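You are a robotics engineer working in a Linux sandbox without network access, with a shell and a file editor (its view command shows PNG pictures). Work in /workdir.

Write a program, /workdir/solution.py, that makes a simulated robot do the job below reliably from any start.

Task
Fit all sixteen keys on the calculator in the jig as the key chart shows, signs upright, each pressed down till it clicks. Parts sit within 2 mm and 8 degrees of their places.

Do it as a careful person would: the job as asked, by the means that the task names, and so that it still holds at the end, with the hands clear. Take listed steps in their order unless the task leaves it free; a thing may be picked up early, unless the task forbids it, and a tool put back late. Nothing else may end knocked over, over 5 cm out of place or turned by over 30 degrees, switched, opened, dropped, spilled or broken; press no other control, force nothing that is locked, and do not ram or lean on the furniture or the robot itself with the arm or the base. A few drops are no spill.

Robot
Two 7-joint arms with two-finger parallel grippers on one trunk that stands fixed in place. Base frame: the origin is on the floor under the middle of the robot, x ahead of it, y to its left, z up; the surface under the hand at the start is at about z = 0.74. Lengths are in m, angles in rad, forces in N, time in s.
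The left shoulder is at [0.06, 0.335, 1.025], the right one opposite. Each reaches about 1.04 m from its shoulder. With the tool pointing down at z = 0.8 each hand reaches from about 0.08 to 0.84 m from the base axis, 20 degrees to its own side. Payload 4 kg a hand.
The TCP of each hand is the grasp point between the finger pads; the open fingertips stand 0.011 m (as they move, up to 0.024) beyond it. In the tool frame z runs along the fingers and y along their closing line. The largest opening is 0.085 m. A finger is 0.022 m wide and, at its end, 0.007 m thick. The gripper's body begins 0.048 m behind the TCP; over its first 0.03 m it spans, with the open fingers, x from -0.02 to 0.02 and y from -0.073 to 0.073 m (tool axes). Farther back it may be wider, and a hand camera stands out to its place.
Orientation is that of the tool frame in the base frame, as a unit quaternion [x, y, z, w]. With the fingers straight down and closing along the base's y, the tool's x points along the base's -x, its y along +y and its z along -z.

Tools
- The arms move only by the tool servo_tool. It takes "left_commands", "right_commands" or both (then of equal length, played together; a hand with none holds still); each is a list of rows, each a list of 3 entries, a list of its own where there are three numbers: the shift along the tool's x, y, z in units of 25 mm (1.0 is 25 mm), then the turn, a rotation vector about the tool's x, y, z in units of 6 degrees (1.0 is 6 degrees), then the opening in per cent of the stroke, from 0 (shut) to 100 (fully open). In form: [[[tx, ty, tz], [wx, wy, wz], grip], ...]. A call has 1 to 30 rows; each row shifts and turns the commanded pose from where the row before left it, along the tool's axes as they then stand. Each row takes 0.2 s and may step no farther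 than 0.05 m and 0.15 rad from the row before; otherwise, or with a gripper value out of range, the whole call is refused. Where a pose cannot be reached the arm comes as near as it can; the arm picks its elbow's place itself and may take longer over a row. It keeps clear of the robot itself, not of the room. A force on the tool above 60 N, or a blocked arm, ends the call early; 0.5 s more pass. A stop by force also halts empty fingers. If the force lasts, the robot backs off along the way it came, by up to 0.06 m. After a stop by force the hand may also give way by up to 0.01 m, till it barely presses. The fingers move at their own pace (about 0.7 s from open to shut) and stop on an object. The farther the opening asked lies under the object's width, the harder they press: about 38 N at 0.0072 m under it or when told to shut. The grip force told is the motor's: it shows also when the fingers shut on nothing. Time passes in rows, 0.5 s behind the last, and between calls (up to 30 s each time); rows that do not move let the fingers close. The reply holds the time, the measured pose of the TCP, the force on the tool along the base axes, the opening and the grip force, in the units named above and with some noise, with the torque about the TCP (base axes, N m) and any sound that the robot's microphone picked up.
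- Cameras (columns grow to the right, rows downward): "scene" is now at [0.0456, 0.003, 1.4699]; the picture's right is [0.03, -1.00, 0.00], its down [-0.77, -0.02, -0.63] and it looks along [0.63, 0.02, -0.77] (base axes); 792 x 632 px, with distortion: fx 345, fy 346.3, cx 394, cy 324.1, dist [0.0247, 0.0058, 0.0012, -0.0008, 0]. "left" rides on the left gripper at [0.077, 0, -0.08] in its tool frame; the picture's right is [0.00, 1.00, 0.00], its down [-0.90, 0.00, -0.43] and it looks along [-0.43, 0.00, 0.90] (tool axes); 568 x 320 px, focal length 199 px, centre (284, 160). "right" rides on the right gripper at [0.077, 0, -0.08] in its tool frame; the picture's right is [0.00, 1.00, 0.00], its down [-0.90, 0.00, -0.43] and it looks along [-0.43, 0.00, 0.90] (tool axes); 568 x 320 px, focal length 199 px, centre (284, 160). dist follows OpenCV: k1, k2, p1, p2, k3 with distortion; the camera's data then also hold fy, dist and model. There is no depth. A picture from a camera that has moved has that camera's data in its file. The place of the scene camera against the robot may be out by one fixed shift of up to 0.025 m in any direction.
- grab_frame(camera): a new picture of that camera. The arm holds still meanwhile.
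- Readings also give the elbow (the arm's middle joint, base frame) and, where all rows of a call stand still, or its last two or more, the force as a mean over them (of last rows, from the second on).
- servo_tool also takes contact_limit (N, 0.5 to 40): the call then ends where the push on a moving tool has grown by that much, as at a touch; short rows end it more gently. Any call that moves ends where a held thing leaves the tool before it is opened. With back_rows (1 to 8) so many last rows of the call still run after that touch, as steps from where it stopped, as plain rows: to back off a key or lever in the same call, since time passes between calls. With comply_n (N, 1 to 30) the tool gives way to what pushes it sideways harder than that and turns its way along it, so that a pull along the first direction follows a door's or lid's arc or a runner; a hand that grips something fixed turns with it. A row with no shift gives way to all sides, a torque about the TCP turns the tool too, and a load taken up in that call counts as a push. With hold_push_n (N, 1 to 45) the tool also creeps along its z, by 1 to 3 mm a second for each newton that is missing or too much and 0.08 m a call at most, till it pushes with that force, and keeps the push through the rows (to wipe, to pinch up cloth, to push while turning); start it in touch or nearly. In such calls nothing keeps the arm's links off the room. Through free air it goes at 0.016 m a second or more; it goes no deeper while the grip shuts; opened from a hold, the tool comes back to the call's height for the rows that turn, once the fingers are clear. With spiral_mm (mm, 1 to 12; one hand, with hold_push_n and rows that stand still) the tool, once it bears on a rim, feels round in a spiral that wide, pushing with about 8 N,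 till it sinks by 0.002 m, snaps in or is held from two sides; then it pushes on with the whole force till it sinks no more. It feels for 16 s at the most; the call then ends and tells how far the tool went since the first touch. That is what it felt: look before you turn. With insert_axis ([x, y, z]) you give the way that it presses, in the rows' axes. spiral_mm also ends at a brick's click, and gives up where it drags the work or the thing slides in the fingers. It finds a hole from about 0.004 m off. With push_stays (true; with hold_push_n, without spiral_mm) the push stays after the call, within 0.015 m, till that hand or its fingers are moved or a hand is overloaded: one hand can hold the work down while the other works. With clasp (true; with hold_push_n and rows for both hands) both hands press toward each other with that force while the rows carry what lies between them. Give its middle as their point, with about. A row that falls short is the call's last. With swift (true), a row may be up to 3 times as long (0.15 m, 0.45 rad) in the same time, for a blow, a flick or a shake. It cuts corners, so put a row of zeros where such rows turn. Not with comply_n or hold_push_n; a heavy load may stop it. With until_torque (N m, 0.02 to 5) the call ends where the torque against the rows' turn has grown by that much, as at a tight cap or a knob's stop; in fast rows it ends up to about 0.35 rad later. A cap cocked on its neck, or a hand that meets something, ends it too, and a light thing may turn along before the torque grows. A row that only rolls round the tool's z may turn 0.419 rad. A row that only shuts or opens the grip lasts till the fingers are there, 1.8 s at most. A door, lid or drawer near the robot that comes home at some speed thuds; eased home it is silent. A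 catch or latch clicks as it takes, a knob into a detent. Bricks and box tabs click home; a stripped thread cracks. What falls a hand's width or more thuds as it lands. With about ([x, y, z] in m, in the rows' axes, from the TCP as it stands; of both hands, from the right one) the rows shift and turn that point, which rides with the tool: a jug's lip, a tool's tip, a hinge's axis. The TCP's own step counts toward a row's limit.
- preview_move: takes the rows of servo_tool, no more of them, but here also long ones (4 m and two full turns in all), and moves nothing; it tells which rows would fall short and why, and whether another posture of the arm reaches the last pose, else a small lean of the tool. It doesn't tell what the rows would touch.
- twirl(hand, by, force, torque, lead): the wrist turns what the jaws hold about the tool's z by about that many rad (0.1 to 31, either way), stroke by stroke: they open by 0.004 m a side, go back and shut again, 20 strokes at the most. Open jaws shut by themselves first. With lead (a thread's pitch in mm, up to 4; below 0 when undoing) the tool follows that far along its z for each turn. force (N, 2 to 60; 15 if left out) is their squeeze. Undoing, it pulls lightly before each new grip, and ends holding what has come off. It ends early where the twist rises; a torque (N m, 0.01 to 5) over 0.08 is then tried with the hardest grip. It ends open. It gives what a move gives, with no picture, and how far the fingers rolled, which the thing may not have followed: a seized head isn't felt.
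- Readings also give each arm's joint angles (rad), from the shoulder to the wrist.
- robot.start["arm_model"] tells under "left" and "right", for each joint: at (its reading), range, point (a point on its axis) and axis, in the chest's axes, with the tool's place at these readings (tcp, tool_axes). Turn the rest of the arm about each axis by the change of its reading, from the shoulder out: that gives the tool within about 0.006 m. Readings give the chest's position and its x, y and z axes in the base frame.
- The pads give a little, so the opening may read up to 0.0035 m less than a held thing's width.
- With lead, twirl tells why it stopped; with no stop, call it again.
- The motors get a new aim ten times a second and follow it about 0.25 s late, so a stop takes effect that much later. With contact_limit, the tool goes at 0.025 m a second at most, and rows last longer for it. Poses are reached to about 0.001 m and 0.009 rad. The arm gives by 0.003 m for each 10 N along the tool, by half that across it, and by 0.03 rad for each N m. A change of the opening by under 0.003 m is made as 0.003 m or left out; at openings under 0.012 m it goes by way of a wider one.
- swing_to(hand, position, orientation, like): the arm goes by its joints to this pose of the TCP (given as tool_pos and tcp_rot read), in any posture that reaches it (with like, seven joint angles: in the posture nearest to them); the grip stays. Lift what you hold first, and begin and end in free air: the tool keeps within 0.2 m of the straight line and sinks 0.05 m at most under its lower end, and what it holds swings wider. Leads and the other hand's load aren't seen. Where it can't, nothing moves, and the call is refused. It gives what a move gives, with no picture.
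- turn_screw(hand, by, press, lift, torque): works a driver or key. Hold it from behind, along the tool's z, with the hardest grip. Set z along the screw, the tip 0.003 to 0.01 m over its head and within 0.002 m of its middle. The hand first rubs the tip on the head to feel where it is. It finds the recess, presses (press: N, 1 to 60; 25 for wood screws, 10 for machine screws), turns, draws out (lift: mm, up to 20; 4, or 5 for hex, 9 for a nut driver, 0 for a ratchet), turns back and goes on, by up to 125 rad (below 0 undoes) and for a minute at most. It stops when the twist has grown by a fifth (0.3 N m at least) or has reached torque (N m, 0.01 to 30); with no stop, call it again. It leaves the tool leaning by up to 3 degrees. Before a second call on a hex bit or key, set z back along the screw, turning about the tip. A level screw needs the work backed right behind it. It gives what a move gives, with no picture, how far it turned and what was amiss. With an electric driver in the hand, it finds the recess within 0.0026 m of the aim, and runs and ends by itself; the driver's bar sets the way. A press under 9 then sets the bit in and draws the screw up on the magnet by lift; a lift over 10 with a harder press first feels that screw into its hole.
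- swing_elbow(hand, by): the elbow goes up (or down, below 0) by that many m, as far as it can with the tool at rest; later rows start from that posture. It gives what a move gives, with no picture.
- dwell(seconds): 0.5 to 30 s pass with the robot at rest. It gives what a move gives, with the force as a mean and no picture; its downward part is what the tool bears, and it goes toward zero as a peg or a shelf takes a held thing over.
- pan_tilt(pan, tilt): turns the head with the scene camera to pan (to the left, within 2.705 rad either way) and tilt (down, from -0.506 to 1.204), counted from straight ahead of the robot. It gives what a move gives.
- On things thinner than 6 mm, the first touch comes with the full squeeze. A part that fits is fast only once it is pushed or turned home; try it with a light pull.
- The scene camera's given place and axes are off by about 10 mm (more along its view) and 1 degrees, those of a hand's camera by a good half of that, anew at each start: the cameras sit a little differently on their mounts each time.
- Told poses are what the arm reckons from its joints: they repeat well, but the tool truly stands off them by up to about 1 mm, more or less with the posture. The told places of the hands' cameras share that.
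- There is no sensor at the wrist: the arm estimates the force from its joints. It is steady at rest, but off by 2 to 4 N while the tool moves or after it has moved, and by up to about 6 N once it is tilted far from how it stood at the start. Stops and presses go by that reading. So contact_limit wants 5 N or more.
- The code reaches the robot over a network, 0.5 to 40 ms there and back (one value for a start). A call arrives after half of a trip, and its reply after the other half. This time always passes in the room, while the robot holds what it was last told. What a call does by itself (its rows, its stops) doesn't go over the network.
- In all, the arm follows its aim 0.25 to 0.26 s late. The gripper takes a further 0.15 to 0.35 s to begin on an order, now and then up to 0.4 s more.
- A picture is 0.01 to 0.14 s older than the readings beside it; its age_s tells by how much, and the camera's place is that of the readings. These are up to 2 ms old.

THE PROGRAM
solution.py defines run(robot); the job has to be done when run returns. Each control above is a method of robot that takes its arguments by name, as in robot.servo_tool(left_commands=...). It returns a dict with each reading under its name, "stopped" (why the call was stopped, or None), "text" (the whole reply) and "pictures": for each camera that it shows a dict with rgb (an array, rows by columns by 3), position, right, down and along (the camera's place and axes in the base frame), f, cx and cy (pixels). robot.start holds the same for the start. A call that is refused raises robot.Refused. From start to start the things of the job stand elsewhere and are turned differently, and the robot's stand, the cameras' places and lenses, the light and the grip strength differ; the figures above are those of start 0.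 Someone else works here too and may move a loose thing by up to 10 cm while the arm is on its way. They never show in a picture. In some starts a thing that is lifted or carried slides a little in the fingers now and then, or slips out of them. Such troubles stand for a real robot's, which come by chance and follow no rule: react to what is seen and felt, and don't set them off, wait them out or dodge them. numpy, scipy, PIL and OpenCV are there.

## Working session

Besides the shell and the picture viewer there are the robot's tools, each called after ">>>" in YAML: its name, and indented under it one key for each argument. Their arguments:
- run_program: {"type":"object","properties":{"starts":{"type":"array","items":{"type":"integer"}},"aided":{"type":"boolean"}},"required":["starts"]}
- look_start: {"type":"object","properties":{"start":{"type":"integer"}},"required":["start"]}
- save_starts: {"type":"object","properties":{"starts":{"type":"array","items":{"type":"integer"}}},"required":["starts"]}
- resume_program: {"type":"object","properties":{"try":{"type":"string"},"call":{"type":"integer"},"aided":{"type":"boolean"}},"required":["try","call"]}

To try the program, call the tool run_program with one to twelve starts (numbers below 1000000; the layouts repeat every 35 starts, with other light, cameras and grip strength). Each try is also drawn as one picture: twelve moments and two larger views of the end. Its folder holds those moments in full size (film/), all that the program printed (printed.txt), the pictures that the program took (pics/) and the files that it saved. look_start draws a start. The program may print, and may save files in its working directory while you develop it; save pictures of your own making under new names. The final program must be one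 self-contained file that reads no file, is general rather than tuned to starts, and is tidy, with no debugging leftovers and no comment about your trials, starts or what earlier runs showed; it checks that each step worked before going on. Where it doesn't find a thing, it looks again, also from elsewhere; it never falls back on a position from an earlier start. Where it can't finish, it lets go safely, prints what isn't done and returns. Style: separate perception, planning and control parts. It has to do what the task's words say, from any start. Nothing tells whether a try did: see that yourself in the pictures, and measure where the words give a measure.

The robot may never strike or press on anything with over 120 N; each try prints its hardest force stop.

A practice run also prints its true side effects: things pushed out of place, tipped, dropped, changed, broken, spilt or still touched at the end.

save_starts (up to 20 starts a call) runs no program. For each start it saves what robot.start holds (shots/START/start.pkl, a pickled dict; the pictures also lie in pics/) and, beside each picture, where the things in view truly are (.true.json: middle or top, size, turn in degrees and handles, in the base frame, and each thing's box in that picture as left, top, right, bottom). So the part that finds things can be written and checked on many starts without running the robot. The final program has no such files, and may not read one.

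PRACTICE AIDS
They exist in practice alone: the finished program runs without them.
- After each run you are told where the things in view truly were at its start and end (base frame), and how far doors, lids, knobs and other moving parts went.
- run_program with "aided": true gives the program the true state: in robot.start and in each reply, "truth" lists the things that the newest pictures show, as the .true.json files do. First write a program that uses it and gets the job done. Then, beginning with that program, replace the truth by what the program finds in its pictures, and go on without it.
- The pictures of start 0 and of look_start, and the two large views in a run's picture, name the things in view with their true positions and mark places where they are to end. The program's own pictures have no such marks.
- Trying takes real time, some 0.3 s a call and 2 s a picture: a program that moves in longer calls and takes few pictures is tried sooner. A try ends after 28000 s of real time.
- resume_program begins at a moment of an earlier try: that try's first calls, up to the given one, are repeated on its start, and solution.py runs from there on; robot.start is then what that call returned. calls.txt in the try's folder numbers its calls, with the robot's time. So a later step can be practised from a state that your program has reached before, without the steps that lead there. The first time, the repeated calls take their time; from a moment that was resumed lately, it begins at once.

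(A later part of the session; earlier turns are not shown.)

```bash
cd /workdir && cat parts/22_calc.py parts/24_scene.py parts/26_chart.py
```

```text
# =============================================================================
# Perception: the calculator
# =============================================================================

def match_grid(spots, grid, stretch, twist):
    """Find a grid of four rows of four among spots on a plane.

    The spots may be out of scale by the share stretch and turned by twist.
    Gives the numbers of the grid's points that were found and of their spots, or None.
    """
    spots, grid = (points[:, 0] + 1j * points[:, 1] for points in (spots, grid))
    pitch = min(abs(grid[1] - grid[0]), abs(grid[4] - grid[0]))
    best, best_score = None, 0
    for a, b in itertools.permutations(range(len(spots)), 2):
        scale = (spots[b] - spots[a]) / (grid[3] - grid[0])
        if abs(abs(scale) - 1) > stretch or abs(np.angle(scale)) > twist:
            continue
        for first in grid[::4]:
            misses = abs(((grid - first) * scale + spots[a])[:, None] - spots) / pitch
            hit = misses.min(axis=1) < 0.25
            score = (0.5 - misses.min(axis=1)[hit]).sum()
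            if hit.sum() >= 13 and score > best_score:
                best, best_score = (np.flatnonzero(hit), misses.argmin(axis=1)[hit]), score
    return best


def dark_spots(view, height):
    """Middles of the socket-sized dark spots, as points on a level plane."""
    grey = view.grey
    light = cv2.morphologyEx(grey, cv2.MORPH_CLOSE, np.ones((19, 19), np.uint8))
    dark = ((grey < 0.68 * light) & (light > 45)).astype(np.uint8)
    _, _, stats, middles = cv2.connectedComponentsWithStats(dark)
    points = view.on_level(middles[1:], height)
    area = stats[1:, cv2.CC_STAT_AREA] * view.pixel_size(points) ** 2
    return points[(area > 12 * MM ** 2) & (area < 140 * MM ** 2) & view.shows(points)]


@dataclass
class Sighting:
    """The calculator as one picture shows it: its frame, and sockets with their pixels."""
    view: View
    frame: Pose
    sockets: np.ndarray
    pixels: np.ndarray


def find_calculator(view, bench):
    """Find the calculator by its grid of empty sockets; None if the picture does not show it."""
    spots = dark_spots(view, bench + DECK_HEIGHT)
    grid = np.array([socket(cell) for cell in CELLS])
    match = match_grid(spots, grid, 0.16, np.pi)
    if match is None:
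        return None
    spots = spots[match[1]]

    def sighting(sockets):
        model, seen = (points[:, 0] + 1j * points[:, 1] for points in (sockets, spots))
        yaw = np.angle(np.vdot(model - model.mean(), seen - seen.mean()))
        origin = seen.mean() - model.mean() * np.exp(1j * yaw)
        return Sighting(view, Pose.flat(origin.real, origin.imag, bench, yaw), sockets, view.project(spots))

    def bench_under_display(option):
        patch = plane_grid((0.1, 0.02), 0.005) + (0, 0.09, DECK_HEIGHT)
        return sample(view.bench, view.project(option.frame(patch))).mean()
    return min(sighting(grid[match[0]]), sighting(grid[15 - match[0]]), key=bench_under_display)


def socket_rims(view, frame, cells, reach):
    """The rims of these empty sockets as measured: points on the calculator, pixels and normals."""
    rims = Edges.join([Edges.rectangle(socket(cell), SOCKET_RIM, 2 * MM, 1.6 * MM) for cell in cells])
    rims = rims[view.shows(frame(rims.points + rims.outward * 2 * MM))]
    if len(rims.points) == 0:
        return rims.points, np.zeros((0, 2)), np.zeros((0, 2))
    pixels, normals = rims.in_view(view, frame)
    grey = view.grey
    found, slope = find_edges(grey, pixels, normals, reach, polarity=1)
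    sharp = slope > 0.1 * sample(grey, found + 2 * normals)
    return rims.points[sharp], found[sharp], normals[sharp]


def calibrate(camera, views, bench):
    """Correct the camera's mount from views of the empty sockets; the calculator's frame, or None."""
    sightings = [sighting for sighting in (find_calculator(view, bench) for view in views) if sighting]
    if len(sightings) < 4:
        return None
    first = sightings[0].frame
    spread = np.array([6 * MM] * 3 + [0.012] * 3)

    def unpack(x):
        return CAMERA_MOUNT @ Pose.nudge(x), Pose.flat(*(first.pos + (x[6], x[7], 0)), first.yaw + x[8])

    def solve(x, measured):
        def misfit(x):
            mount, frame = unpack(x)
            errors = [((view.project(frame(points), view.tool @ mount) - pixels) * normals).sum(axis=1)
                      for view, points, pixels, normals in measured]
            return np.concatenate(errors + [x[:6] / spread])
        return least_squares(misfit, x, loss="soft_l1", f_scale=0.7, x_scale=0.01)

    def middles(seen):
        facing = np.sign(np.cos(seen.frame.yaw - first.yaw))
        return (seen.view, np.repeat(seen.sockets * (facing, facing, 1), 2, 0), np.repeat(seen.pixels, 2, 0),
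                np.tile(np.eye(2), (len(seen.pixels), 1)))
    fit = solve(np.zeros(9), [middles(seen) for seen in sightings])
    for reach in (2.5, 1.5):
        camera.mount, frame = unpack(fit.x)
        fit = solve(fit.x, [(seen.view, *socket_rims(seen.view, frame, CELLS, reach)) for seen in sightings])
    camera.mount, frame = unpack(fit.x)
    camera.residual = np.median(abs(fit.fun)), fit.x, len(sightings)  #DEV
    return frame if np.median(abs(fit.fun)) < 0.8 else None


def sight_calculator(view, scene):
    """The calculator's frame as this picture shows it, from its empty sockets and fitted keys."""
    empty = [cell for cell in CELLS if cell not in scene.fitted]
    caps = [Solid(scene.frame @ seat(cell), CAP) for cell in scene.fitted]
    faces = [Edges.rectangle(seat(cell).pos, np.ptp(CAP, axis=0), 4 * MM, 2 * MM) for cell in scene.fitted]
    outlines = Edges.join([Edges.rectangle(UP * DECK_HEIGHT - (0, 0.6 * MM, 0), DECK_SIZE, 4 * MM)] + faces)

    def measure(frame, reach):
        points, pixels, normals = socket_rims(view, frame, empty, reach)
        free = in_sight(view, frame(points), caps)
        return [(view, points[free], pixels[free], normals[free]),
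                colour_edges(view, outlines[in_sight(view, frame(outlines.points), caps)], frame, reach)]
    return align(scene.frame, measure, [2 * MM, 2 * MM, 0.05 * MM, 1e-5, 1e-5, 0.005], (3, 2, 1.5),
                 scene.frame.raised(DECK_HEIGHT))


# =============================================================================
# Perception: what stands on the bench
# =============================================================================

MAP_STEP = 0.0025
MAP_CORNER, MAP_SHAPE = np.array([0.1, -0.7]), (380, 560)
KEY_LEVELS = np.array([5, 10, 15, 20]) * MM
NEAR_SIDE = 0.42  # the bench begins nearer than this, and tall things stand well behind it
HIGH_LEVELS = np.array([26, 33, 42, 54, 70, 90, 120, 160, 220, 300]) * MM


def disc(diameter):
    cells = int(diameter / MAP_STEP) // 2 * 2 + 1
    return cv2.getStructuringElement(cv2.MORPH_ELLIPSE, (cells, cells))


def widened(mask, margin):
    return cv2.dilate(mask.astype(np.uint8), disc(2 * margin)) > 0


def without_slivers(mask, width):
    return cv2.morphologyEx(mask.astype(np.uint8), cv2.MORPH_OPEN, disc(width)) > 0


@dataclass(eq=False)
class Key:
    """A loose key. Once its sign is read, cell is its place and the pose's y points to the sign's top."""
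    pose: Pose
    cell: tuple = None
    views: list = field(default_factory=list)

    @property
    def middle(self):
        return self.pose(KEY_MIDDLE)

    @property
    def upright(self):
        return self.pose.tilt < np.radians(7)


class Scene:
    """The jig, the trays, the chart and the keys as boxes, and all else as a map of heights."""

    def __init__(self, frame):
        self.frame, self.bench = frame, frame.pos[2]
        self.trays, self.charts, self.loose, self.fitted = [], [], [], {}
        cells = np.stack(np.indices(MAP_SHAPE), axis=-1) * MAP_STEP + MAP_CORNER
        self.floor = np.concatenate([cells, np.full(MAP_SHAPE + (1,), self.bench)], axis=-1)
        self.clutter = np.zeros(MAP_SHAPE)

    @property
    def missing(self):
        return len(CELLS) - len(self.fitted) - len(self.loose)

    @property
    def fixtures(self):
        jig = [Solid(self.frame, extent) for extent in (JIG_PLATE, CASE, *JIG_BLOCKS)]
        fitted = [Solid(pose, CAP) for pose in self.fitted.values()]
        return jig + [Solid(self.frame @ DISPLAY_POSE, DISPLAY)] + self.trays + self.charts + fitted

    def solids(self, near, reach, without=None):
        """The boxes within reach of a point, leaving out one key."""
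        keys = [solid for key in self.loose if key is not without for solid in key_solids(key.pose)]
        return [solid for solid in self.fixtures + keys if solid.distance(near) < reach]

    def support(self, points):
        """The height of the bench or the fixture under each point."""
        middle = points.reshape(-1, 3).mean(axis=0)
        reach = np.linalg.norm(points - middle, axis=-1).max() + 0.06
        tops = [solid.top(points) for solid in self.fixtures if solid.distance(middle) < reach]
        return np.max([np.full(points.shape[:-1], self.bench)] + tops, axis=0)

    def on_tray(self, point):
        return any(tray.top(point) > 0 for tray in self.trays)

    def clutter_top(self, points):
        cells = np.clip(np.round((points[..., :2] - MAP_CORNER) / MAP_STEP).astype(int), 0, np.array(MAP_SHAPE) - 1)
        return self.bench + self.clutter[cells[..., 0], cells[..., 1]]

    def footprint(self, solids, margin):
        mask = np.zeros(MAP_SHAPE, np.uint8)
        for solid in solids:
            cells = (solid.corners[:, :2] - MAP_CORNER) / MAP_STEP
            cv2.fillConvexPoly(mask, cv2.convexHull(np.round(cells[:, ::-1] * 8).astype(np.int32)), 1, shift=3)
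        return widened(mask, margin)

    def carve(self, views, level, where):
        """Those cells of a level of the map through which no picture shows the bench."""
        filled = where.copy()
        for view in views:
            points = self.floor[filled] + UP * level
            if len(points):
                bench = cv2.erode(view.bench, np.ones((2, 2), np.uint8))
                depth = view.pixel_size(points) * view.focal
                filled[filled] = (sample(bench, view.project(points) + 0.5) < 0.6) | (depth < 0.03) | (depth > 0.45)
        return filled

    def survey(self, views):
        """Map the bench from these pictures; the middles of the small things that no box accounts for."""
        slices = [self.carve(views, level, np.ones(MAP_SHAPE, bool)) for level in KEY_LEVELS]
        self.trays = []
        self.trays = find_trays(slices[2] & ~self.footprint(self.fixtures, 5 * MM), views, self)
        unknown = np.any(slices, axis=0) & ~self.footprint(self.fixtures, 3 * MM)
        unknown[:20] = unknown[-20:] = unknown[:, :20] = unknown[:, -20:] = True
        bulky = without_slivers(unknown, 0.04)
        small = unknown & ~widened(bulky, 5 * MM)
        before_bench = (np.cumsum(~unknown, axis=0) == 0) & (self.floor[..., 0] < NEAR_SIDE)
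        self.clutter, filled = np.zeros(MAP_SHAPE), unknown & ~before_bench & widened(bulky, 7.5 * MM)
        for level in HIGH_LEVELS:
            self.clutter[filled] = level
            filled = self.carve(views, level, filled & ((level < 0.15) | (self.floor[..., 0] > NEAR_SIDE + 0.1)))
            if level > 0.06:
                filled = without_slivers(filled, 0.025)
        return self.spots(small)

    def spots(self, mask):
        """The middles of a mask's blobs, the thickest first; a long blob gives several."""
        thickness = cv2.GaussianBlur(mask.astype(np.float32), (0, 0), 5 * MM / MAP_STEP) * mask
        found = []
        while thickness.max() > 0.2 and len(found) < 40:
            cell = np.unravel_index(thickness.argmax(), MAP_SHAPE)
            found.append(self.floor[cell] + UP * 0.012)
            cv2.circle(thickness, (int(cell[1]), int(cell[0])), round(0.021 / MAP_STEP), 0, -1)
        return found


def find_trays(filled, views, scene):
    """The grey and black key trays among the filled cells at the height of their tops."""
    size, rim = np.ptp(TRAY, axis=0), Edges.rectangle(TRAY[1] * UP, np.ptp(TRAY, axis=0), 8 * MM, 4 * MM)
    bulky = without_slivers(filled, 0.045).astype(np.uint8)
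    trays = []
    for contour in cv2.findContours(bulky, cv2.RETR_LIST, cv2.CHAIN_APPROX_SIMPLE)[0]:
        outline = cv2.boxPoints(cv2.minAreaRect(contour))[:, ::-1] * MAP_STEP + MAP_CORNER
        short, long = sorted((outline[1] - outline[0], outline[2] - outline[1]), key=np.linalg.norm)
        if abs(np.linalg.norm([short, long], axis=1) - size[:2]).max() > 0.025:
            continue
        pose = Pose.flat(*outline.mean(axis=0), scene.bench, np.arctan2(long[1], long[0]) - np.pi / 2)
        top = pose(plane_grid(size[:2] * 0.8, 0.01).reshape(-1, 3) + TRAY[1] * UP)
        near = [view for view in views if view.shows(top).mean() > 0.5 and view.pixel_size(pose.pos) < 2 * MM]
        colours = [np.median(sample(view.rgb, view.project(top[view.shows(top)])), axis=0) for view in near]
        if not near or np.median(np.ptp(colours, axis=1) / np.max(colours, axis=1)) > 0.2:
            continue

        def measure(place, reach):
            return [colour_edges(view, rim[view.shows(place(rim.points))], place, reach) for view in near]
        trays.append(Solid(align(pose, measure, [0.01, 0.01, 1e-5, 1e-5, 1e-5, 0.1], (5, 3, 2)), TRAY))
    return trays


# =============================================================================
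# Perception: the key chart and the signs on the keys
# =============================================================================

CHART_GRID = np.array([((column - 1.5) * CHART_PITCH[0], (1.5 - row) * CHART_PITCH[1], 0) for row, column in CELLS])
SIGN_STEP, SIGN_SHIFT = 0.4 * MM, 2
SIGN_WINDOW = plane_grid((17.6 * MM, 14.4 * MM), SIGN_STEP)


def chart_pose(x, y, z, yaw, slope):
    return Pose(turn(UP, yaw) @ turn((1, 0, 0), slope), (x, y, z))


def find_chart_cells(view, guess):
    """The pixels of the chart's sixteen cells, which are brighter than the lines between them; or None."""
    brightest = cv2.GaussianBlur(np.float32(view.rgb.max(axis=2)), (0, 0), 0.5)
    usual = 0.75 * CHART_PITCH.prod() / view.pixel_size(guess.pos) ** 2
    blobs = []
    for level in range(60, 250, 10):
        outlines, nesting = cv2.findContours((brightest > level).astype(np.uint8), cv2.RETR_CCOMP, cv2.CHAIN_APPROX_NONE)
        for k, outline in enumerate(outlines):
            moments = cv2.moments(outline)
            if (nesting[0, k, 3] < 0 and 0.3 * usual < moments["m00"] < 2.5 * usual
                    and moments["m00"] > 0.93 * cv2.contourArea(cv2.convexHull(outline))):
                blobs.append(np.array([moments["m10"], moments["m01"]]) / moments["m00"])
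    middles, blobs = [], np.array(blobs)
    while len(blobs):
        same = np.linalg.norm(blobs - blobs[0], axis=1) < 4
        middles.append(np.median(blobs[same], axis=0))
        blobs = blobs[~same]
    if len(middles) < 16:
        return None
    match = match_grid(view.on_plane(np.array(middles), guess), CHART_GRID, 0.4, 0.5)
    if match is None:
        return None
    warp, _ = cv2.findHomography(CHART_GRID[match[0], :2], np.array(middles)[match[1]], cv2.LMEDS)
    cells = cv2.perspectiveTransform(CHART_GRID[None, :, :2], warp)[0]
    found = np.linalg.norm(cells[:, None] - np.array(middles), axis=2).min(axis=1) < 2
    return cells if found.sum() >= 14 and sample(view.clear, cells).min() > 0.9 else None


def locate_chart(sightings, guess):
    """The chart's card, from its cells in pictures taken at different places."""
    def misfit(x):
        points = chart_pose(*x[:5])(CHART_GRID * x[5])
        return np.concatenate([(view.project(points) - cells).ravel() for view, cells in sightings])
    x = least_squares(misfit, [*guess.pos, guess.yaw, CHART_SLOPE, 1.0]).x
    return Solid(chart_pose(*x[:5]), CHART_CARD * x[5])


@dataclass
class Reading:
    """A key's sign: its cell, whether it points against the pose's y, and the leads over the other choices."""
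    cell: tuple
    reversed: bool
    lead: float
    turn_lead: float
    likeness: float


class Signs:
    """The sixteen signs as the chart shows them, to the scale of a key."""

    def __init__(self, sightings):
        rows, columns = SIGN_WINDOW.shape[:2]
        window = plane_grid(((columns + 2 * SIGN_SHIFT) * SIGN_STEP, (rows + 2 * SIGN_SHIFT) * SIGN_STEP), SIGN_STEP)
        window = np.clip(window[..., :2] * CHART_SCALE, -0.385 * CHART_PITCH - (MM, 0), 0.385 * CHART_PITCH + (MM, 0))
        points = CHART_GRID[:, None, None, :2] + window
        pictures = []
        for view, cells in sightings:
            warp, _ = cv2.findHomography(CHART_GRID[:, :2], cells)
            pixels = cv2.perspectiveTransform(points.reshape(1, -1, 2), warp).reshape(points.shape)
            pictures.append(sample(view.rgb, pixels).min(axis=-1))
        self.pictures = np.mean(pictures, axis=0)

    def likeness(self, view, pose, solids):
        """How well each sign matches the face, both ways round, and how many pixels tell so."""
        points = pose(SIGN_WINDOW)
        seen = in_sight(view, points, solids)
        if seen.mean() < 0.8 or (view.eye.pos - pose.pos) @ pose.rot[:, 2] < 0.02:
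            return np.zeros((16, 2)), 0.0
        pixels = view.project(points)
        stretch = np.column_stack([pixels[0, 1] - pixels[0, 0], pixels[1, 0] - pixels[0, 0]])
        offsets = np.stack(np.meshgrid(np.arange(-6, 7), np.arange(-6, 7)), axis=-1)
        blur = np.exp(-0.5 * (np.linalg.norm(offsets @ stretch.T, axis=-1) / 0.6) ** 2).astype(np.float32)
        signs = np.array([[cv2.filter2D(np.rot90(sign, k).copy(), -1, blur / blur.sum()) for k in (0, 2)]
                          for sign in self.pictures])
        signs = sliding_window_view(signs, seen.shape, axis=(2, 3))[..., seen].reshape(16, 2, -1, seen.sum())
        x, y = (SIGN_WINDOW[seen][:, :2] / 0.01).T
        shading = np.linalg.qr(np.column_stack([x ** 0, x, y]))[0]

        def pattern(values):
            values = values - values @ shading @ shading.T
            return values / np.sqrt((values ** 2).sum(axis=-1, keepdims=True) + 2.0 ** 2 * seen.sum())
        face = pattern(sample(view.rgb, pixels[seen]).min(axis=-1))
        return (pattern(signs) @ face).max(axis=2), abs(np.linalg.det(stretch)) * seen.sum()

    def read(self, views, pose, solids):
        """What these pictures show on the face of an upright key."""
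        odds, best = np.zeros((16, 2)), np.zeros((16, 2))
        for view in views:
            face = align_key([view], pose, solids, [MM, MM, 1e-5, 1e-5, 1e-5, 0.02], (2, 1.5))
            likeness, pixels = self.likeness(view, face, solids)
            odds -= pixels / 16 * np.log(1.03 - np.maximum(likeness, 0) ** 2)
            best = np.maximum(best, likeness)
        first, second = np.argsort(-odds.max(axis=1))[:2]
        way = odds[first].argmax()
        return Reading(CELLS[first], bool(way), odds[first].max() - odds[second].max(), np.ptp(odds[first]),
                       best[first, way])

    def locate(self, view, pose, cell):
        """How far a known sign lies from its place on a face, in the key's frame, and how well it matches there."""
        def detail(picture):
            picture = np.log(np.float32(picture) + 10)
            return cv2.GaussianBlur(picture, (0, 0), 0.8) - cv2.GaussianBlur(picture, (0, 0), 4)
        sign = detail(self.pictures[CELLS.index(cell)])[4:-4, 4:-4]
        size = (np.array(sign.shape[::-1]) + 30) * SIGN_STEP
        face = detail(sample(view.rgb, view.project(pose(plane_grid(size, SIGN_STEP)))).min(axis=-1))
        scores = cv2.resize(cv2.matchTemplate(face, sign, cv2.TM_CCOEFF_NORMED), None, fx=3, fy=3, interpolation=cv2.INTER_CUBIC)
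        row, column = np.array(np.unravel_index(scores.argmax(), scores.shape)) - len(scores) // 2
        return np.array([column, -row, 0]) * SIGN_STEP / 3, scores.max()

    def needs_turn(self, cell):
        """Whether this sign looks different upside down."""
        sign = self.pictures[CELLS.index(cell)]
        upside_down = np.rot90(sign, 2)[SIGN_SHIFT:-SIGN_SHIFT, SIGN_SHIFT:-SIGN_SHIFT].copy()
        return cv2.matchTemplate(sign, upside_down, cv2.TM_CCOEFF_NORMED).max() < 0.945
```

```bash
cd /workdir && cat parts/28_keys.py parts/40_reach.py parts/44_room.py
```

```text
# =============================================================================
# Perception: where a key lies
# =============================================================================

KEY_EDGES = Edges.join([Edges.of_box(CAP, 2 * MM), Edges.of_box(STEM, 2 * MM)])
UPRIGHT_TURNS = np.array([turn(UP, yaw) for yaw in np.radians(np.arange(0, 180, 10))])
ALL_TURNS = np.array([upright @ turn(axis, tilt) for upright in UPRIGHT_TURNS for axis in np.eye(3)[:2]
                      for tilt in np.radians(np.arange(-170, 181, 10))])
PATCH_STEP, KEY_SPAN, PATCH_SPAN, EDGE_BINS = 1.5 * MM, 12, 17, 8
FAINT_EDGE = 0.35
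SURE_KEY, PLAIN_KEY, DOUBTFUL_KEY = 0.48, 0.36, 0.22  # shares of the evidence that a key can give
STANDING = [6 * MM, 6 * MM, 1e-5, 1e-5, 1e-5, 0.2]  # how far a first guess at a key's pose may be out
LYING = [6 * MM, 6 * MM, 4 * MM, 0.2, 0.2, 0.2]


def through_key(origins, directions, margin=0.0):
    """Whether segments, given in a key's frame, pass through it."""
    return ray_hits(grown(CAP, margin), origins, directions) | ray_hits(grown(STEM, margin), origins, directions)


def visible_edges(view, pose, solids):
    eye = pose.inverse()(view.eye.pos)
    edges = KEY_EDGES[~through_key(KEY_EDGES.points, eye - KEY_EDGES.points, -0.25 * MM)]
    return edges[in_sight(view, pose(edges.points), solids)]


def strangeness(view, points, solids):
    """1 where the picture shows a thing that is not known, below 0 on the bench, else 0."""
    beyond = points + unit(points.reshape(-1, 3).mean(axis=0) - view.eye.pos) * 0.15
    known = np.zeros(points.shape[:-1], bool)
    for solid in solids:
        known |= solid.crosses(beyond + (points - view.eye.pos) * 0.5, view.eye.pos, 1.0 * MM)
    bench = sample(view.bench, view.project(points))
    return (1 - bench) * ~known - 1.5 * bench


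def facing(view, point):
    """A frame at a point whose z looks at the camera."""
    toward = unit(view.eye.pos - point)
    right = unit(np.cross(view.eye.rot[:, 1], -toward))
    return Pose(np.column_stack([right, np.cross(toward, right), toward]), point)


def patch_features(view, frame, solids):
    """Maps on a plane that faces the camera: edges by their direction, and strangeness."""
    count = 2 * (KEY_SPAN + PATCH_SPAN) + 1
    fine = frame(plane_grid((count * PATCH_STEP,) * 2, PATCH_STEP / 2))
    tone = cv2.GaussianBlur(sample(view.tone, view.project(fine)), (0, 0), 0.6)
    blur = max(1.0, view.pixel_size(frame.pos) / (PATCH_STEP / 2))
    down, right = (2 * blur * slope for slope in np.gradient(tone, axis=(0, 1)))
    angles = np.arange(EDGE_BINS) * np.pi / EDGE_BINS
    across = np.array([np.linalg.norm(right * np.sin(a) + down * np.cos(a), axis=2) for a in angles])
    edges = np.tanh(np.maximum(across - 1.5 * np.roll(across, EDGE_BINS // 2, axis=0), 0) / EDGE_STEP)
    edges = edges.reshape(EDGE_BINS, count, 2, count, 2).max(axis=(2, 4)) - FAINT_EDGE
    points = frame(plane_grid((count * PATCH_STEP,) * 2, PATCH_STEP))
    seen = in_sight(view, points + (view.eye.pos - points) * 0.08, solids)
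    return (np.concatenate([edges, strangeness(view, points, solids)[None]]) * seen).astype(np.float32)


def key_templates(frame, turns):
    """For each turn of a key, how much each feature around its middle speaks for it."""
    width = 2 * KEY_SPAN + 1
    seen_as = frame.rot.T @ turns
    to_key = seen_as.transpose(0, 2, 1)
    toward = seen_as[:, None, 2]
    visible = ~through_key(KEY_EDGES.points, toward, -0.25 * MM)
    places = np.round((KEY_EDGES.points - KEY_MIDDLE) @ to_key / PATCH_STEP).astype(int)
    along = KEY_EDGES.along @ to_key
    bins = np.round(np.arctan2(along[..., 1], along[..., 0]) / np.pi * EDGE_BINS).astype(int) % EDGE_BINS
    templates = np.zeros((len(turns), EDGE_BINS + 1, width, width), np.float32)
    np.add.at(templates, (np.arange(len(turns))[:, None], bins, KEY_SPAN - places[..., 1], KEY_SPAN + places[..., 0]),
              visible * np.linalg.norm(along[..., :2], axis=-1))
    behind = (plane_grid((width * PATCH_STEP,) * 2, PATCH_STEP).reshape(-1, 3) - UP * 0.05) @ seen_as + KEY_MIDDLE
    templates[:, -1] = 0.12 * through_key(behind, toward).reshape(-1, width, width)
    return templates.reshape(len(turns), -1)


def resting_heights(scene, places, turns):
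    """The height of the middle of a key that is lowered at each place in each turn."""
    size = 2 * (np.ptp(places[:, 0]) / 2 + 0.02)
    middle = places.mean(axis=0)
    ground = scene.support(plane_grid((size, size), MM) + middle).astype(np.float32)
    ground = cv2.erode(ground, np.ones((4, 4), np.uint8))
    offsets = (np.vstack([KEY_CORNERS, KEY_EDGES.points[::4]]) - KEY_MIDDLE) @ turns.transpose(0, 2, 1)
    if np.ptp(ground) == 0:
        return np.repeat(ground[0, 0] - offsets[..., 2].min(axis=1)[:, None], len(places), axis=1)
    heights = np.zeros((len(turns), len(places)))
    for offset in offsets.transpose(1, 0, 2):
        cells = ((places - middle + offset[:, None]) / MM * (1, -1, 0) + len(ground) / 2).astype(int)
        heights = np.maximum(heights, ground[cells[..., 1], cells[..., 0]] - offset[:, 2:])
    return heights


def search_key(scene, views, spot, solids, turns, count, sunk=0.0):
    """The likeliest poses of a key that rests within 15 mm of a spot, sunk so far into what is under it."""
    places = plane_grid((0.0315, 0.0315), PATCH_STEP).reshape(-1, 3) + spot
    middles = np.repeat(places[None], len(turns), axis=0)
    middles[..., 2] = resting_heights(scene, places, turns) - sunk
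    spot = np.append(spot[:2], np.median(middles[..., 2]))
    scores = np.zeros(middles.shape[:2])
    for view in views:
        frame = facing(view, spot)
        patches = sliding_window_view(patch_features(view, frame, solids), (2 * KEY_SPAN + 1,) * 2, axis=(1, 2))
        patches = patches.transpose(0, 3, 4, 1, 2).reshape(-1, (2 * PATCH_SPAN + 1) ** 2)
        maps = np.vstack([key_templates(frame, turns[k:k + 108]) @ patches for k in range(0, len(turns), 108)])
        local, distance = frame.inverse()(middles), np.linalg.norm(view.eye.pos - spot)
        cells = np.round(local[..., :2] / (1 - local[..., 2:] / distance) / PATCH_STEP).astype(int)
        inside = abs(cells).max(axis=-1) <= PATCH_SPAN
        index = inside * ((PATCH_SPAN - cells[..., 1]) * (2 * PATCH_SPAN + 1) + PATCH_SPAN + cells[..., 0])
        scores += inside * np.take_along_axis(maps, index, axis=1)
    best_places = scores.argmax(axis=1)
    poses = []
    for k in np.argsort(-scores.max(axis=1))[:20 * count]:
        pose = Pose(turns[k], middles[k, best_places[k]] - turns[k] @ KEY_MIDDLE)
        if len(poses) < count and all(key_distance(pose, other) > 3.5 * MM for other in poses):
            poses.append(pose)
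    return poses


HALF_TURN = Pose(turn(UP, np.pi))


def key_distance(pose, other):
    """How far the corners of a key are from those of the other pose, whichever way the sign points."""
    return min(np.linalg.norm(pose(KEY_CORNERS) - twin(KEY_CORNERS), axis=1).max()
               for twin in (other, other @ HALF_TURN))


def align_key(views, pose, solids, spread, reaches=(3, 2, 1.5, 1.5), pivot=None):
    def measure(place, reach):
        return [colour_edges(view, visible_edges(view, place, solids), place, reach) for view in views]
    return align(pose, measure, spread, reaches, pivot or Pose(pos=pose(KEY_MIDDLE)))


def key_evidence(view, pose, solids):
    """How well a picture bears out a key: the sum of evidence, and the most that it could have been.

    Sharp edges and something unknown within its outline speak for it, something unknown around it against.
    """
    edges = visible_edges(view, pose, solids)
    if len(edges.points) < 5:
        return 0.0, 0.0
    pixels, normals = edges.in_view(view, pose)
    across, along = (np.linalg.norm(sample(view.tone, pixels + 0.8 * way) - sample(view.tone, pixels - 0.8 * way), axis=1)
                     for way in (normals, normals[:, ::-1] * (1, -1)))
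    frame = facing(view, pose(KEY_MIDDLE))
    lengths = np.linalg.norm(np.cross(edges.along @ pose.rot.T, frame.rot[:, 2]), axis=1)
    sharp = np.tanh(np.maximum(across - 1.5 * along, 0) / EDGE_STEP) - FAINT_EDGE
    points = frame(plane_grid((0.048, 0.048), PATCH_STEP)).reshape(-1, 3)
    eye = pose.inverse()(view.eye.pos)
    seen = in_sight(view, points + (view.eye.pos - points) * 0.08, solids)
    on, near, around = (seen & through_key(eye, 2 * (pose.inverse()(points) - eye), margin * MM) for margin in (0, 2, 7))
    strange = strangeness(view, points, solids)
    filled = strange[on].sum() - np.maximum(strange[around & ~near], 0).sum()
    return (lengths * sharp).sum() + 0.12 * filled, lengths.sum() * (1 - FAINT_EDGE) + 0.12 * (on & (strange != 0)).sum()


def stood_upright(scene, pose):
    """The pose set upright on what is under its stem, or in a tray's hole, if it is nearly so."""
    heights = scene.support(pose(surface(STEM, 2 * MM))).ravel() + KEY_HEIGHT
    if scene.on_tray(pose.pos):
        heights = np.append(heights, scene.bench + TRAY[1, 2] + KEY_HEIGHT - STEM_LENGTH)
    height = heights[np.argmin(abs(heights - pose.pos[2]))]
    if pose.tilt > np.radians(9) or abs(height - pose.pos[2]) > 3 * MM:
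        return None
    return Pose.flat(*pose.pos[:2], height, pose.yaw)


@dataclass
class Fit:
    pose: Pose
    evidence: float
    share: float


def rate_key(views, pose, solids):
    evidence, most = np.sum([key_evidence(view, pose, solids) for view in views], axis=0)
    return Fit(pose, evidence, evidence / max(most, 40.0))


def fit_key(scene, views, spot, turns, without=None):
    """The key that best explains these pictures of a spot."""
    solids = scene.solids(spot, 0.08, without)
    poses, fits = search_key(scene, views, spot, solids, turns, 2 if turns is UPRIGHT_TURNS else 8), []
    if scene.on_tray(spot):
        poses += search_key(scene, views, spot, solids, UPRIGHT_TURNS, 2, STEM_LENGTH)
    if turns is not UPRIGHT_TURNS:
        homes = [scene.frame @ seat(cell) for cell in CELLS if cell not in scene.fitted]
        poses += [home.raised(height * MM) for home in homes for height in (2, 6)
                  if np.linalg.norm((home.pos - spot)[:2]) < 0.02]
    for pose in poses:
        if turns is not UPRIGHT_TURNS:
            pose = align_key(views, pose, solids, LYING, (3, 2.5, 2, 1.5, 1.5))
        upright = stood_upright(scene, pose)
        fits.append(rate_key(views, align_key(views, upright, solids, STANDING) if upright else pose, solids))
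    return max(fits, key=lambda fit: fit.evidence)


def best_views(views, spot, count):
    """The nearest of the pictures that show a spot."""
    ring = spot + plane_grid((0.03, 0.03), 0.01).reshape(-1, 3)
    showing = [view for view in views if view.shows(ring).mean() > 0.7]
    return sorted(showing, key=lambda view: np.linalg.norm(view.eye.pos - spot))[:count]


def recognise(scene, views, spots, plain=PLAIN_KEY):
    """Add the keys that the pictures show near these spots, till none is missing; the spots left in doubt.

    Upright keys are sought first, as that is quick, then tipped ones at the likeliest of the other spots.
    """
    for turns, least in ((UPRIGHT_TURNS, SURE_KEY), (ALL_TURNS, plain)):
        unclear = []
        for spot in spots:
            near = best_views(views, spot, 5)
            if scene.missing > 0 and len(near) > 1 and all(np.linalg.norm((spot - key.middle)[:2]) > 0.014 for key in scene.loose):
                fit = fit_key(scene, near, spot, turns)
                key = Key(fit.pose, views=near)
                apart = all(solid.distance(key.middle) > MM for solid in scene.solids(key.middle, 0.02))
                log('  spot', len(turns), spot * 1000, pp(fit.pose), 'ev', fit.evidence, 'sh', fit.share, len(near), apart)  #DEV
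                if apart and fit.share > least and fit.evidence > 45:
                    scene.loose.append(key)
                else:
                    unclear.append((fit, apart, spot))
        unclear.sort(key=lambda entry: -entry[0].evidence)
        spots = [spot for _, _, spot in unclear[:12 + scene.missing]]
    return [fit.pose(KEY_MIDDLE) for fit, apart, _ in unclear if apart and fit.share > DOUBTFUL_KEY]


def stands_in_its_socket(scene, key):
    """Whether a key that has been read has its stem in its own socket, the right way round."""
    pose = (scene.frame @ seat(key.cell)).inverse() @ key.pose
    tip = pose(STEM_TIP) - STEM_TIP
    return np.linalg.norm(tip[:2]) < 2.5 * MM and tip[2] < STEM_LENGTH + MM and abs(pose.yaw) < 0.25


def squared(held, line, middle):
    """A key's pose in the tool frame, once the pads have turned its direction line to theirs and centred a point."""
    seen = held.rot @ line
    axis = np.cross(seen, (0, 1, 0))
    rot = turn(unit(axis), np.arctan2(np.linalg.norm(axis), seen[1])) @ held.rot
    return Pose(rot, held(middle) * (1, 0, 1) - rot @ middle)


def measure_hold(view, held):
    """The pose of a gripped key in the tool frame, from a picture and a close guess."""
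    pose = view.tool @ held
    spread = [0.6 * MM, 0.2 * MM, 0.3 * MM, 1e-5, 0.02, 1e-5]
    return view.tool.inverse() @ align_key([view], pose, [], spread, (2.5, 2, 1.5), Pose(view.tool.rot, pose.pos))

# =============================================================================
# Planning: what the arms reach
# =============================================================================

SHOULDERS = {"left": np.array([0.06, 0.335, 1.025]), "right": np.array([0.06, -0.335, 1.025])}
SIDE = {"left": 1.0, "right": -1.0}
UPPER_ARM, FOREARM, WRIST_TO_TCP = 0.4208, 0.3143, 0.3095
FULL_REACH = 0.722


@dataclass
class Posture:
    """The elbow-up posture for a tool pose. Roll runs from stop (0) to stop (2 pi)."""
    stretch: float
    swing: float
    bend: float
    roll: float
    joints: list

    @property
    def feasible(self):
        return (0.27 < self.stretch < FULL_REACH and 0.22 < self.bend < 1.9
                and abs(self.swing) < 1.9 and 0.15 < self.roll < 2 * np.pi - 0.15)

    @property
    def awkwardness(self):
        return (((self.stretch - 0.52) / 0.15) ** 2 + ((self.bend - 1.0) / 0.6) ** 2 + self.swing ** 2
                + ((self.roll - np.pi) / 2.8) ** 4)


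def posture(hand, pose):
    along = pose.rot[:, 2]
    span = pose.pos - WRIST_TO_TCP * along - SHOULDERS[hand]
    stretch = np.linalg.norm(span)
    out, left = span / stretch, unit(np.cross(UP, span))
    reach = min(stretch, UPPER_ARM + FOREARM - 1e-4)
    rise = np.arccos(np.clip((UPPER_ARM ** 2 + reach ** 2 - FOREARM ** 2) / (2 * UPPER_ARM * reach), -1, 1))
    upper = np.cos(rise) * out + np.sin(rise) * np.cross(out, left)
    fore = unit(reach * out - UPPER_ARM * upper)
    hinge = unit(np.cross(fore, along))
    swing = np.arctan2(np.cross(left, hinge) @ fore, left @ hinge)
    bend = np.arccos(np.clip(fore @ along, -1, 1))
    roll = np.arctan2(np.cross(pose.rot[:, 1], hinge) @ along, hinge @ pose.rot[:, 1]) % (2 * np.pi)
    side = SIDE[hand]
    joints = [-side * np.arctan2(span[1], span[0]), np.arccos(upper[2]), 0.0,
              np.arccos(np.clip(upper @ fore, -1, 1)), side * swing, bend, side * (np.pi - roll)]
    return Posture(stretch, swing, bend, roll, [float(q) for q in joints])


def glide(start, end, laps=0, step=0.045):
    """Poses from start (left out) to end; yaw goes the short way plus whole laps."""
    (yaw0, lean0), (yaw1, lean1) = yaw_and_lean(start.rot), yaw_and_lean(end.rot)
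    sweep = wrap(yaw1 - yaw0) + 2 * np.pi * laps
    count = max(1, np.linalg.norm(end.pos - start.pos) / step,
                (abs(sweep) + np.linalg.norm(lean1 - lean0)) / 0.14)
    shares = np.linspace(0, 1, int(np.ceil(count)) + 1)[1:]
    return [Pose(tool_rot(yaw0 + s * sweep, lean0 + s * (lean1 - lean0)),
                 start.pos + s * (end.pos - start.pos)) for s in shares]


def glide_within_stops(hand, start, roll, end):
    """The glide whose way round keeps the wrist between its stops."""
    def overrun(path):
        rolls = np.unwrap([roll] + [posture(hand, pose).roll for pose in [start] + path])
        return abs(rolls[-1] - np.pi)
    return min((glide(start, end, laps) for laps in (0, 1, -1)), key=overrun)


# =============================================================================
# Planning: room for the hand
# =============================================================================

HAND_BOXES = [box(-40, 40, -45, 45, -150, -78), box(-48, 48, -48, 48, -360, -150),
              box(62, 96, -17, 17, -112, -72), box(0, 78, -48, 48, -188, -138)]


@functools.lru_cache(maxsize=None)
def hand_shape(gap_mm):
    """Points on the hand in the tool frame, and the room that each needs beyond what a fingertip needs."""
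    pads, backs, joints, links = zip(*(finger_boxes(gap_mm * MM, side) for side in (1, -1)))
    half = 55 + 0.22 * gap_mm
    palm = box(-20, 20, -half, half, -78, -36)
    parts = [(pads, 3.2 * MM, 0.0), (backs, 6 * MM, 0.0), (joints + links, 11 * MM, 2 * MM),
             ([palm] + HAND_BOXES, 17 * MM, 6 * MM)]
    clouds = [(surface(extent, spacing), extra) for extents, spacing, extra in parts for extent in extents]
    return np.vstack([cloud for cloud, _ in clouds]), np.concatenate([[extra] * len(cloud) for cloud, extra in clouds])


def room(scene, tools, gap, without=None, load=None):
    """The least clearance, 20 mm at most, of the hand at these poses, with a key held at the pose load."""
    points, extra = hand_shape(round(gap / MM))
    if load is not None:
        key = load(np.vstack([surface(CAP, 5 * MM), surface(STEM, 5 * MM)]))
        points, extra = np.vstack([points, key]), np.append(extra, np.zeros(len(key)))
    points, extra = np.vstack([tool(points) for tool in tools]), np.tile(extra, len(tools))
    least = min(0.02, (points[:, 2] - scene.clutter_top(points) - extra).min())
    for solid in scene.solids(tools[0].pos, 2.0, without):
        low, high = solid.corners.min(axis=0) - 0.026, solid.corners.max(axis=0) + 0.026
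        near = np.flatnonzero(points[:, 2] < high[2])
        near = near[((points[near] > low) & (points[near] < high)).all(axis=1)]
        if len(near):
            least = min(least, (solid.distance(points[near]) - extra[near]).min())
    return least


def outward(hand, point):
    """The level direction from the shoulder to a point."""
    return unit((point - SHOULDERS[hand]) * (1, 1, 0))


def bearing(hand, point):
    """The yaw of the tool at which its camera points to the shoulder."""
    return np.arctan2(*outward(hand, point)[1::-1])


def hub(scene):
    """A point over the open bench in front of the jig, where a hand can turn."""
    return scene.frame((0, -0.13, 0.17))


def routes(scene, hand, start, roll, goal):
    """Ways from one pose to another, as lists of poses: up, across and down, the lowest first."""
    def at(pose, height):
        return pose.raised(max(0.0, height - pose.pos[2]))

    def over_hub(pose):
        yaw = yaw_and_lean(pose.rot)[0] + bearing(hand, hub(scene)) - bearing(hand, pose.pos)
        return Pose(tool_rot(yaw), hub(scene))
    heights = scene.bench + np.array([0.05, 0.065, 0.08, 0.1, 0.13, 0.17, 0.22])
    heights = np.unique(np.maximum(heights, min(start.pos[2], goal.pos[2])))
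    for detour in ([], [over_hub(start), over_hub(goal)]):
        for height in heights:
            yield thread(hand, [start, at(start, height), *detour, at(goal, height), goal], roll)


def thread(hand, poses, roll, step=0.045):
    """A path through these poses (the first left out) that keeps the wrist between its stops."""
    path = []
    for last, pose in zip(poses, poses[1:]):
        if last.angle_to(pose) > 1e-4 or np.linalg.norm(pose.pos - last.pos) > 1e-5:
            leg = glide_within_stops(hand, last, roll, pose) if last.angle_to(pose) > 0.03 else glide(last, pose, 0, step)
            roll = np.unwrap([roll] + [posture(hand, between).roll for between in [last] + leg])[-1]
            path += leg
    return path or [poses[-1]]


def passable(scene, start, path, gap, load=None):
    """Whether the hand stays clear on a path; straight up from its start and down to its end it may pass close."""
    poses = [pose for last, end in zip([start] + path, path) for pose in glide(last, end, 0, 0.012)]
    across = [pose for pose in poses
              if min(np.linalg.norm((pose.pos - end.pos)[:2]) + 0.05 * pose.angle_to(end) for end in (start, path[-1])) > 2 * MM]
    if not across:
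        return True
    ends = min(room(scene, [pose], gap, load=load) for pose in (across[0], across[-1]))
    return ends > 3 * MM and room(scene, across, gap, load=load) > min(7 * MM, ends - MM)


def viewpoint(hand, target, yaw, distance, lean=None, drop=0.0):
    """The tool pose at which the camera sees the target, leant as far as the reach asks; or None."""
    sideways = np.cross(outward(hand, target), UP)
    for rotation in [lean] if lean is not None else [sideways * angle for angle in np.radians(np.arange(0, 46, 5))]:
        rot = tool_rot(yaw, rotation)
        eye = Pose(rot) @ CAMERA_MOUNT
        pose = Pose(rot, target - eye.rot @ unit(np.array([0, drop, 1.0])) * distance - eye.pos)
        if posture(hand, pose).feasible:
            return pose
    return None


def viewpoints(scene, hand, roll, spot, views):
    """Where to look at a spot from nearby; first the sides that nothing hides and these pictures do not show."""
    fixtures = [solid for solid in scene.fixtures if solid.distance(spot) < 0.1]
    around = spot + plane_grid((0.024, 0.024), 0.008).reshape(-1, 3)
    known = [unit(view.eye.pos - spot) for view in views]
    options = []
    for yaw in bearing(hand, spot) + np.radians(np.arange(25, 340, 22)):
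        for distance in (0.15, 0.18, 0.22):
            pose = viewpoint(hand, spot, yaw, distance, drop=0.1)
            if pose is not None and room(scene, [pose], STROKE) > 0.012:
                eye = (pose @ CAMERA_MOUNT).pos
                hidden = np.any([solid.crosses(around, eye, -MM) for solid in fixtures] or [[False]], axis=0).mean()
                novelty = min([0.65] + [np.linalg.norm(unit(eye - spot) - other) for other in known])
                slant = max(0.0, 0.8 - unit(eye - spot)[2])
                effort = 0.02 * abs(posture(hand, pose).roll - roll) + 2 * distance
                options.append((hidden + slant + effort - novelty, pose))
                break
    return [pose for _, pose in sorted(options, key=lambda option: option[0])]
```

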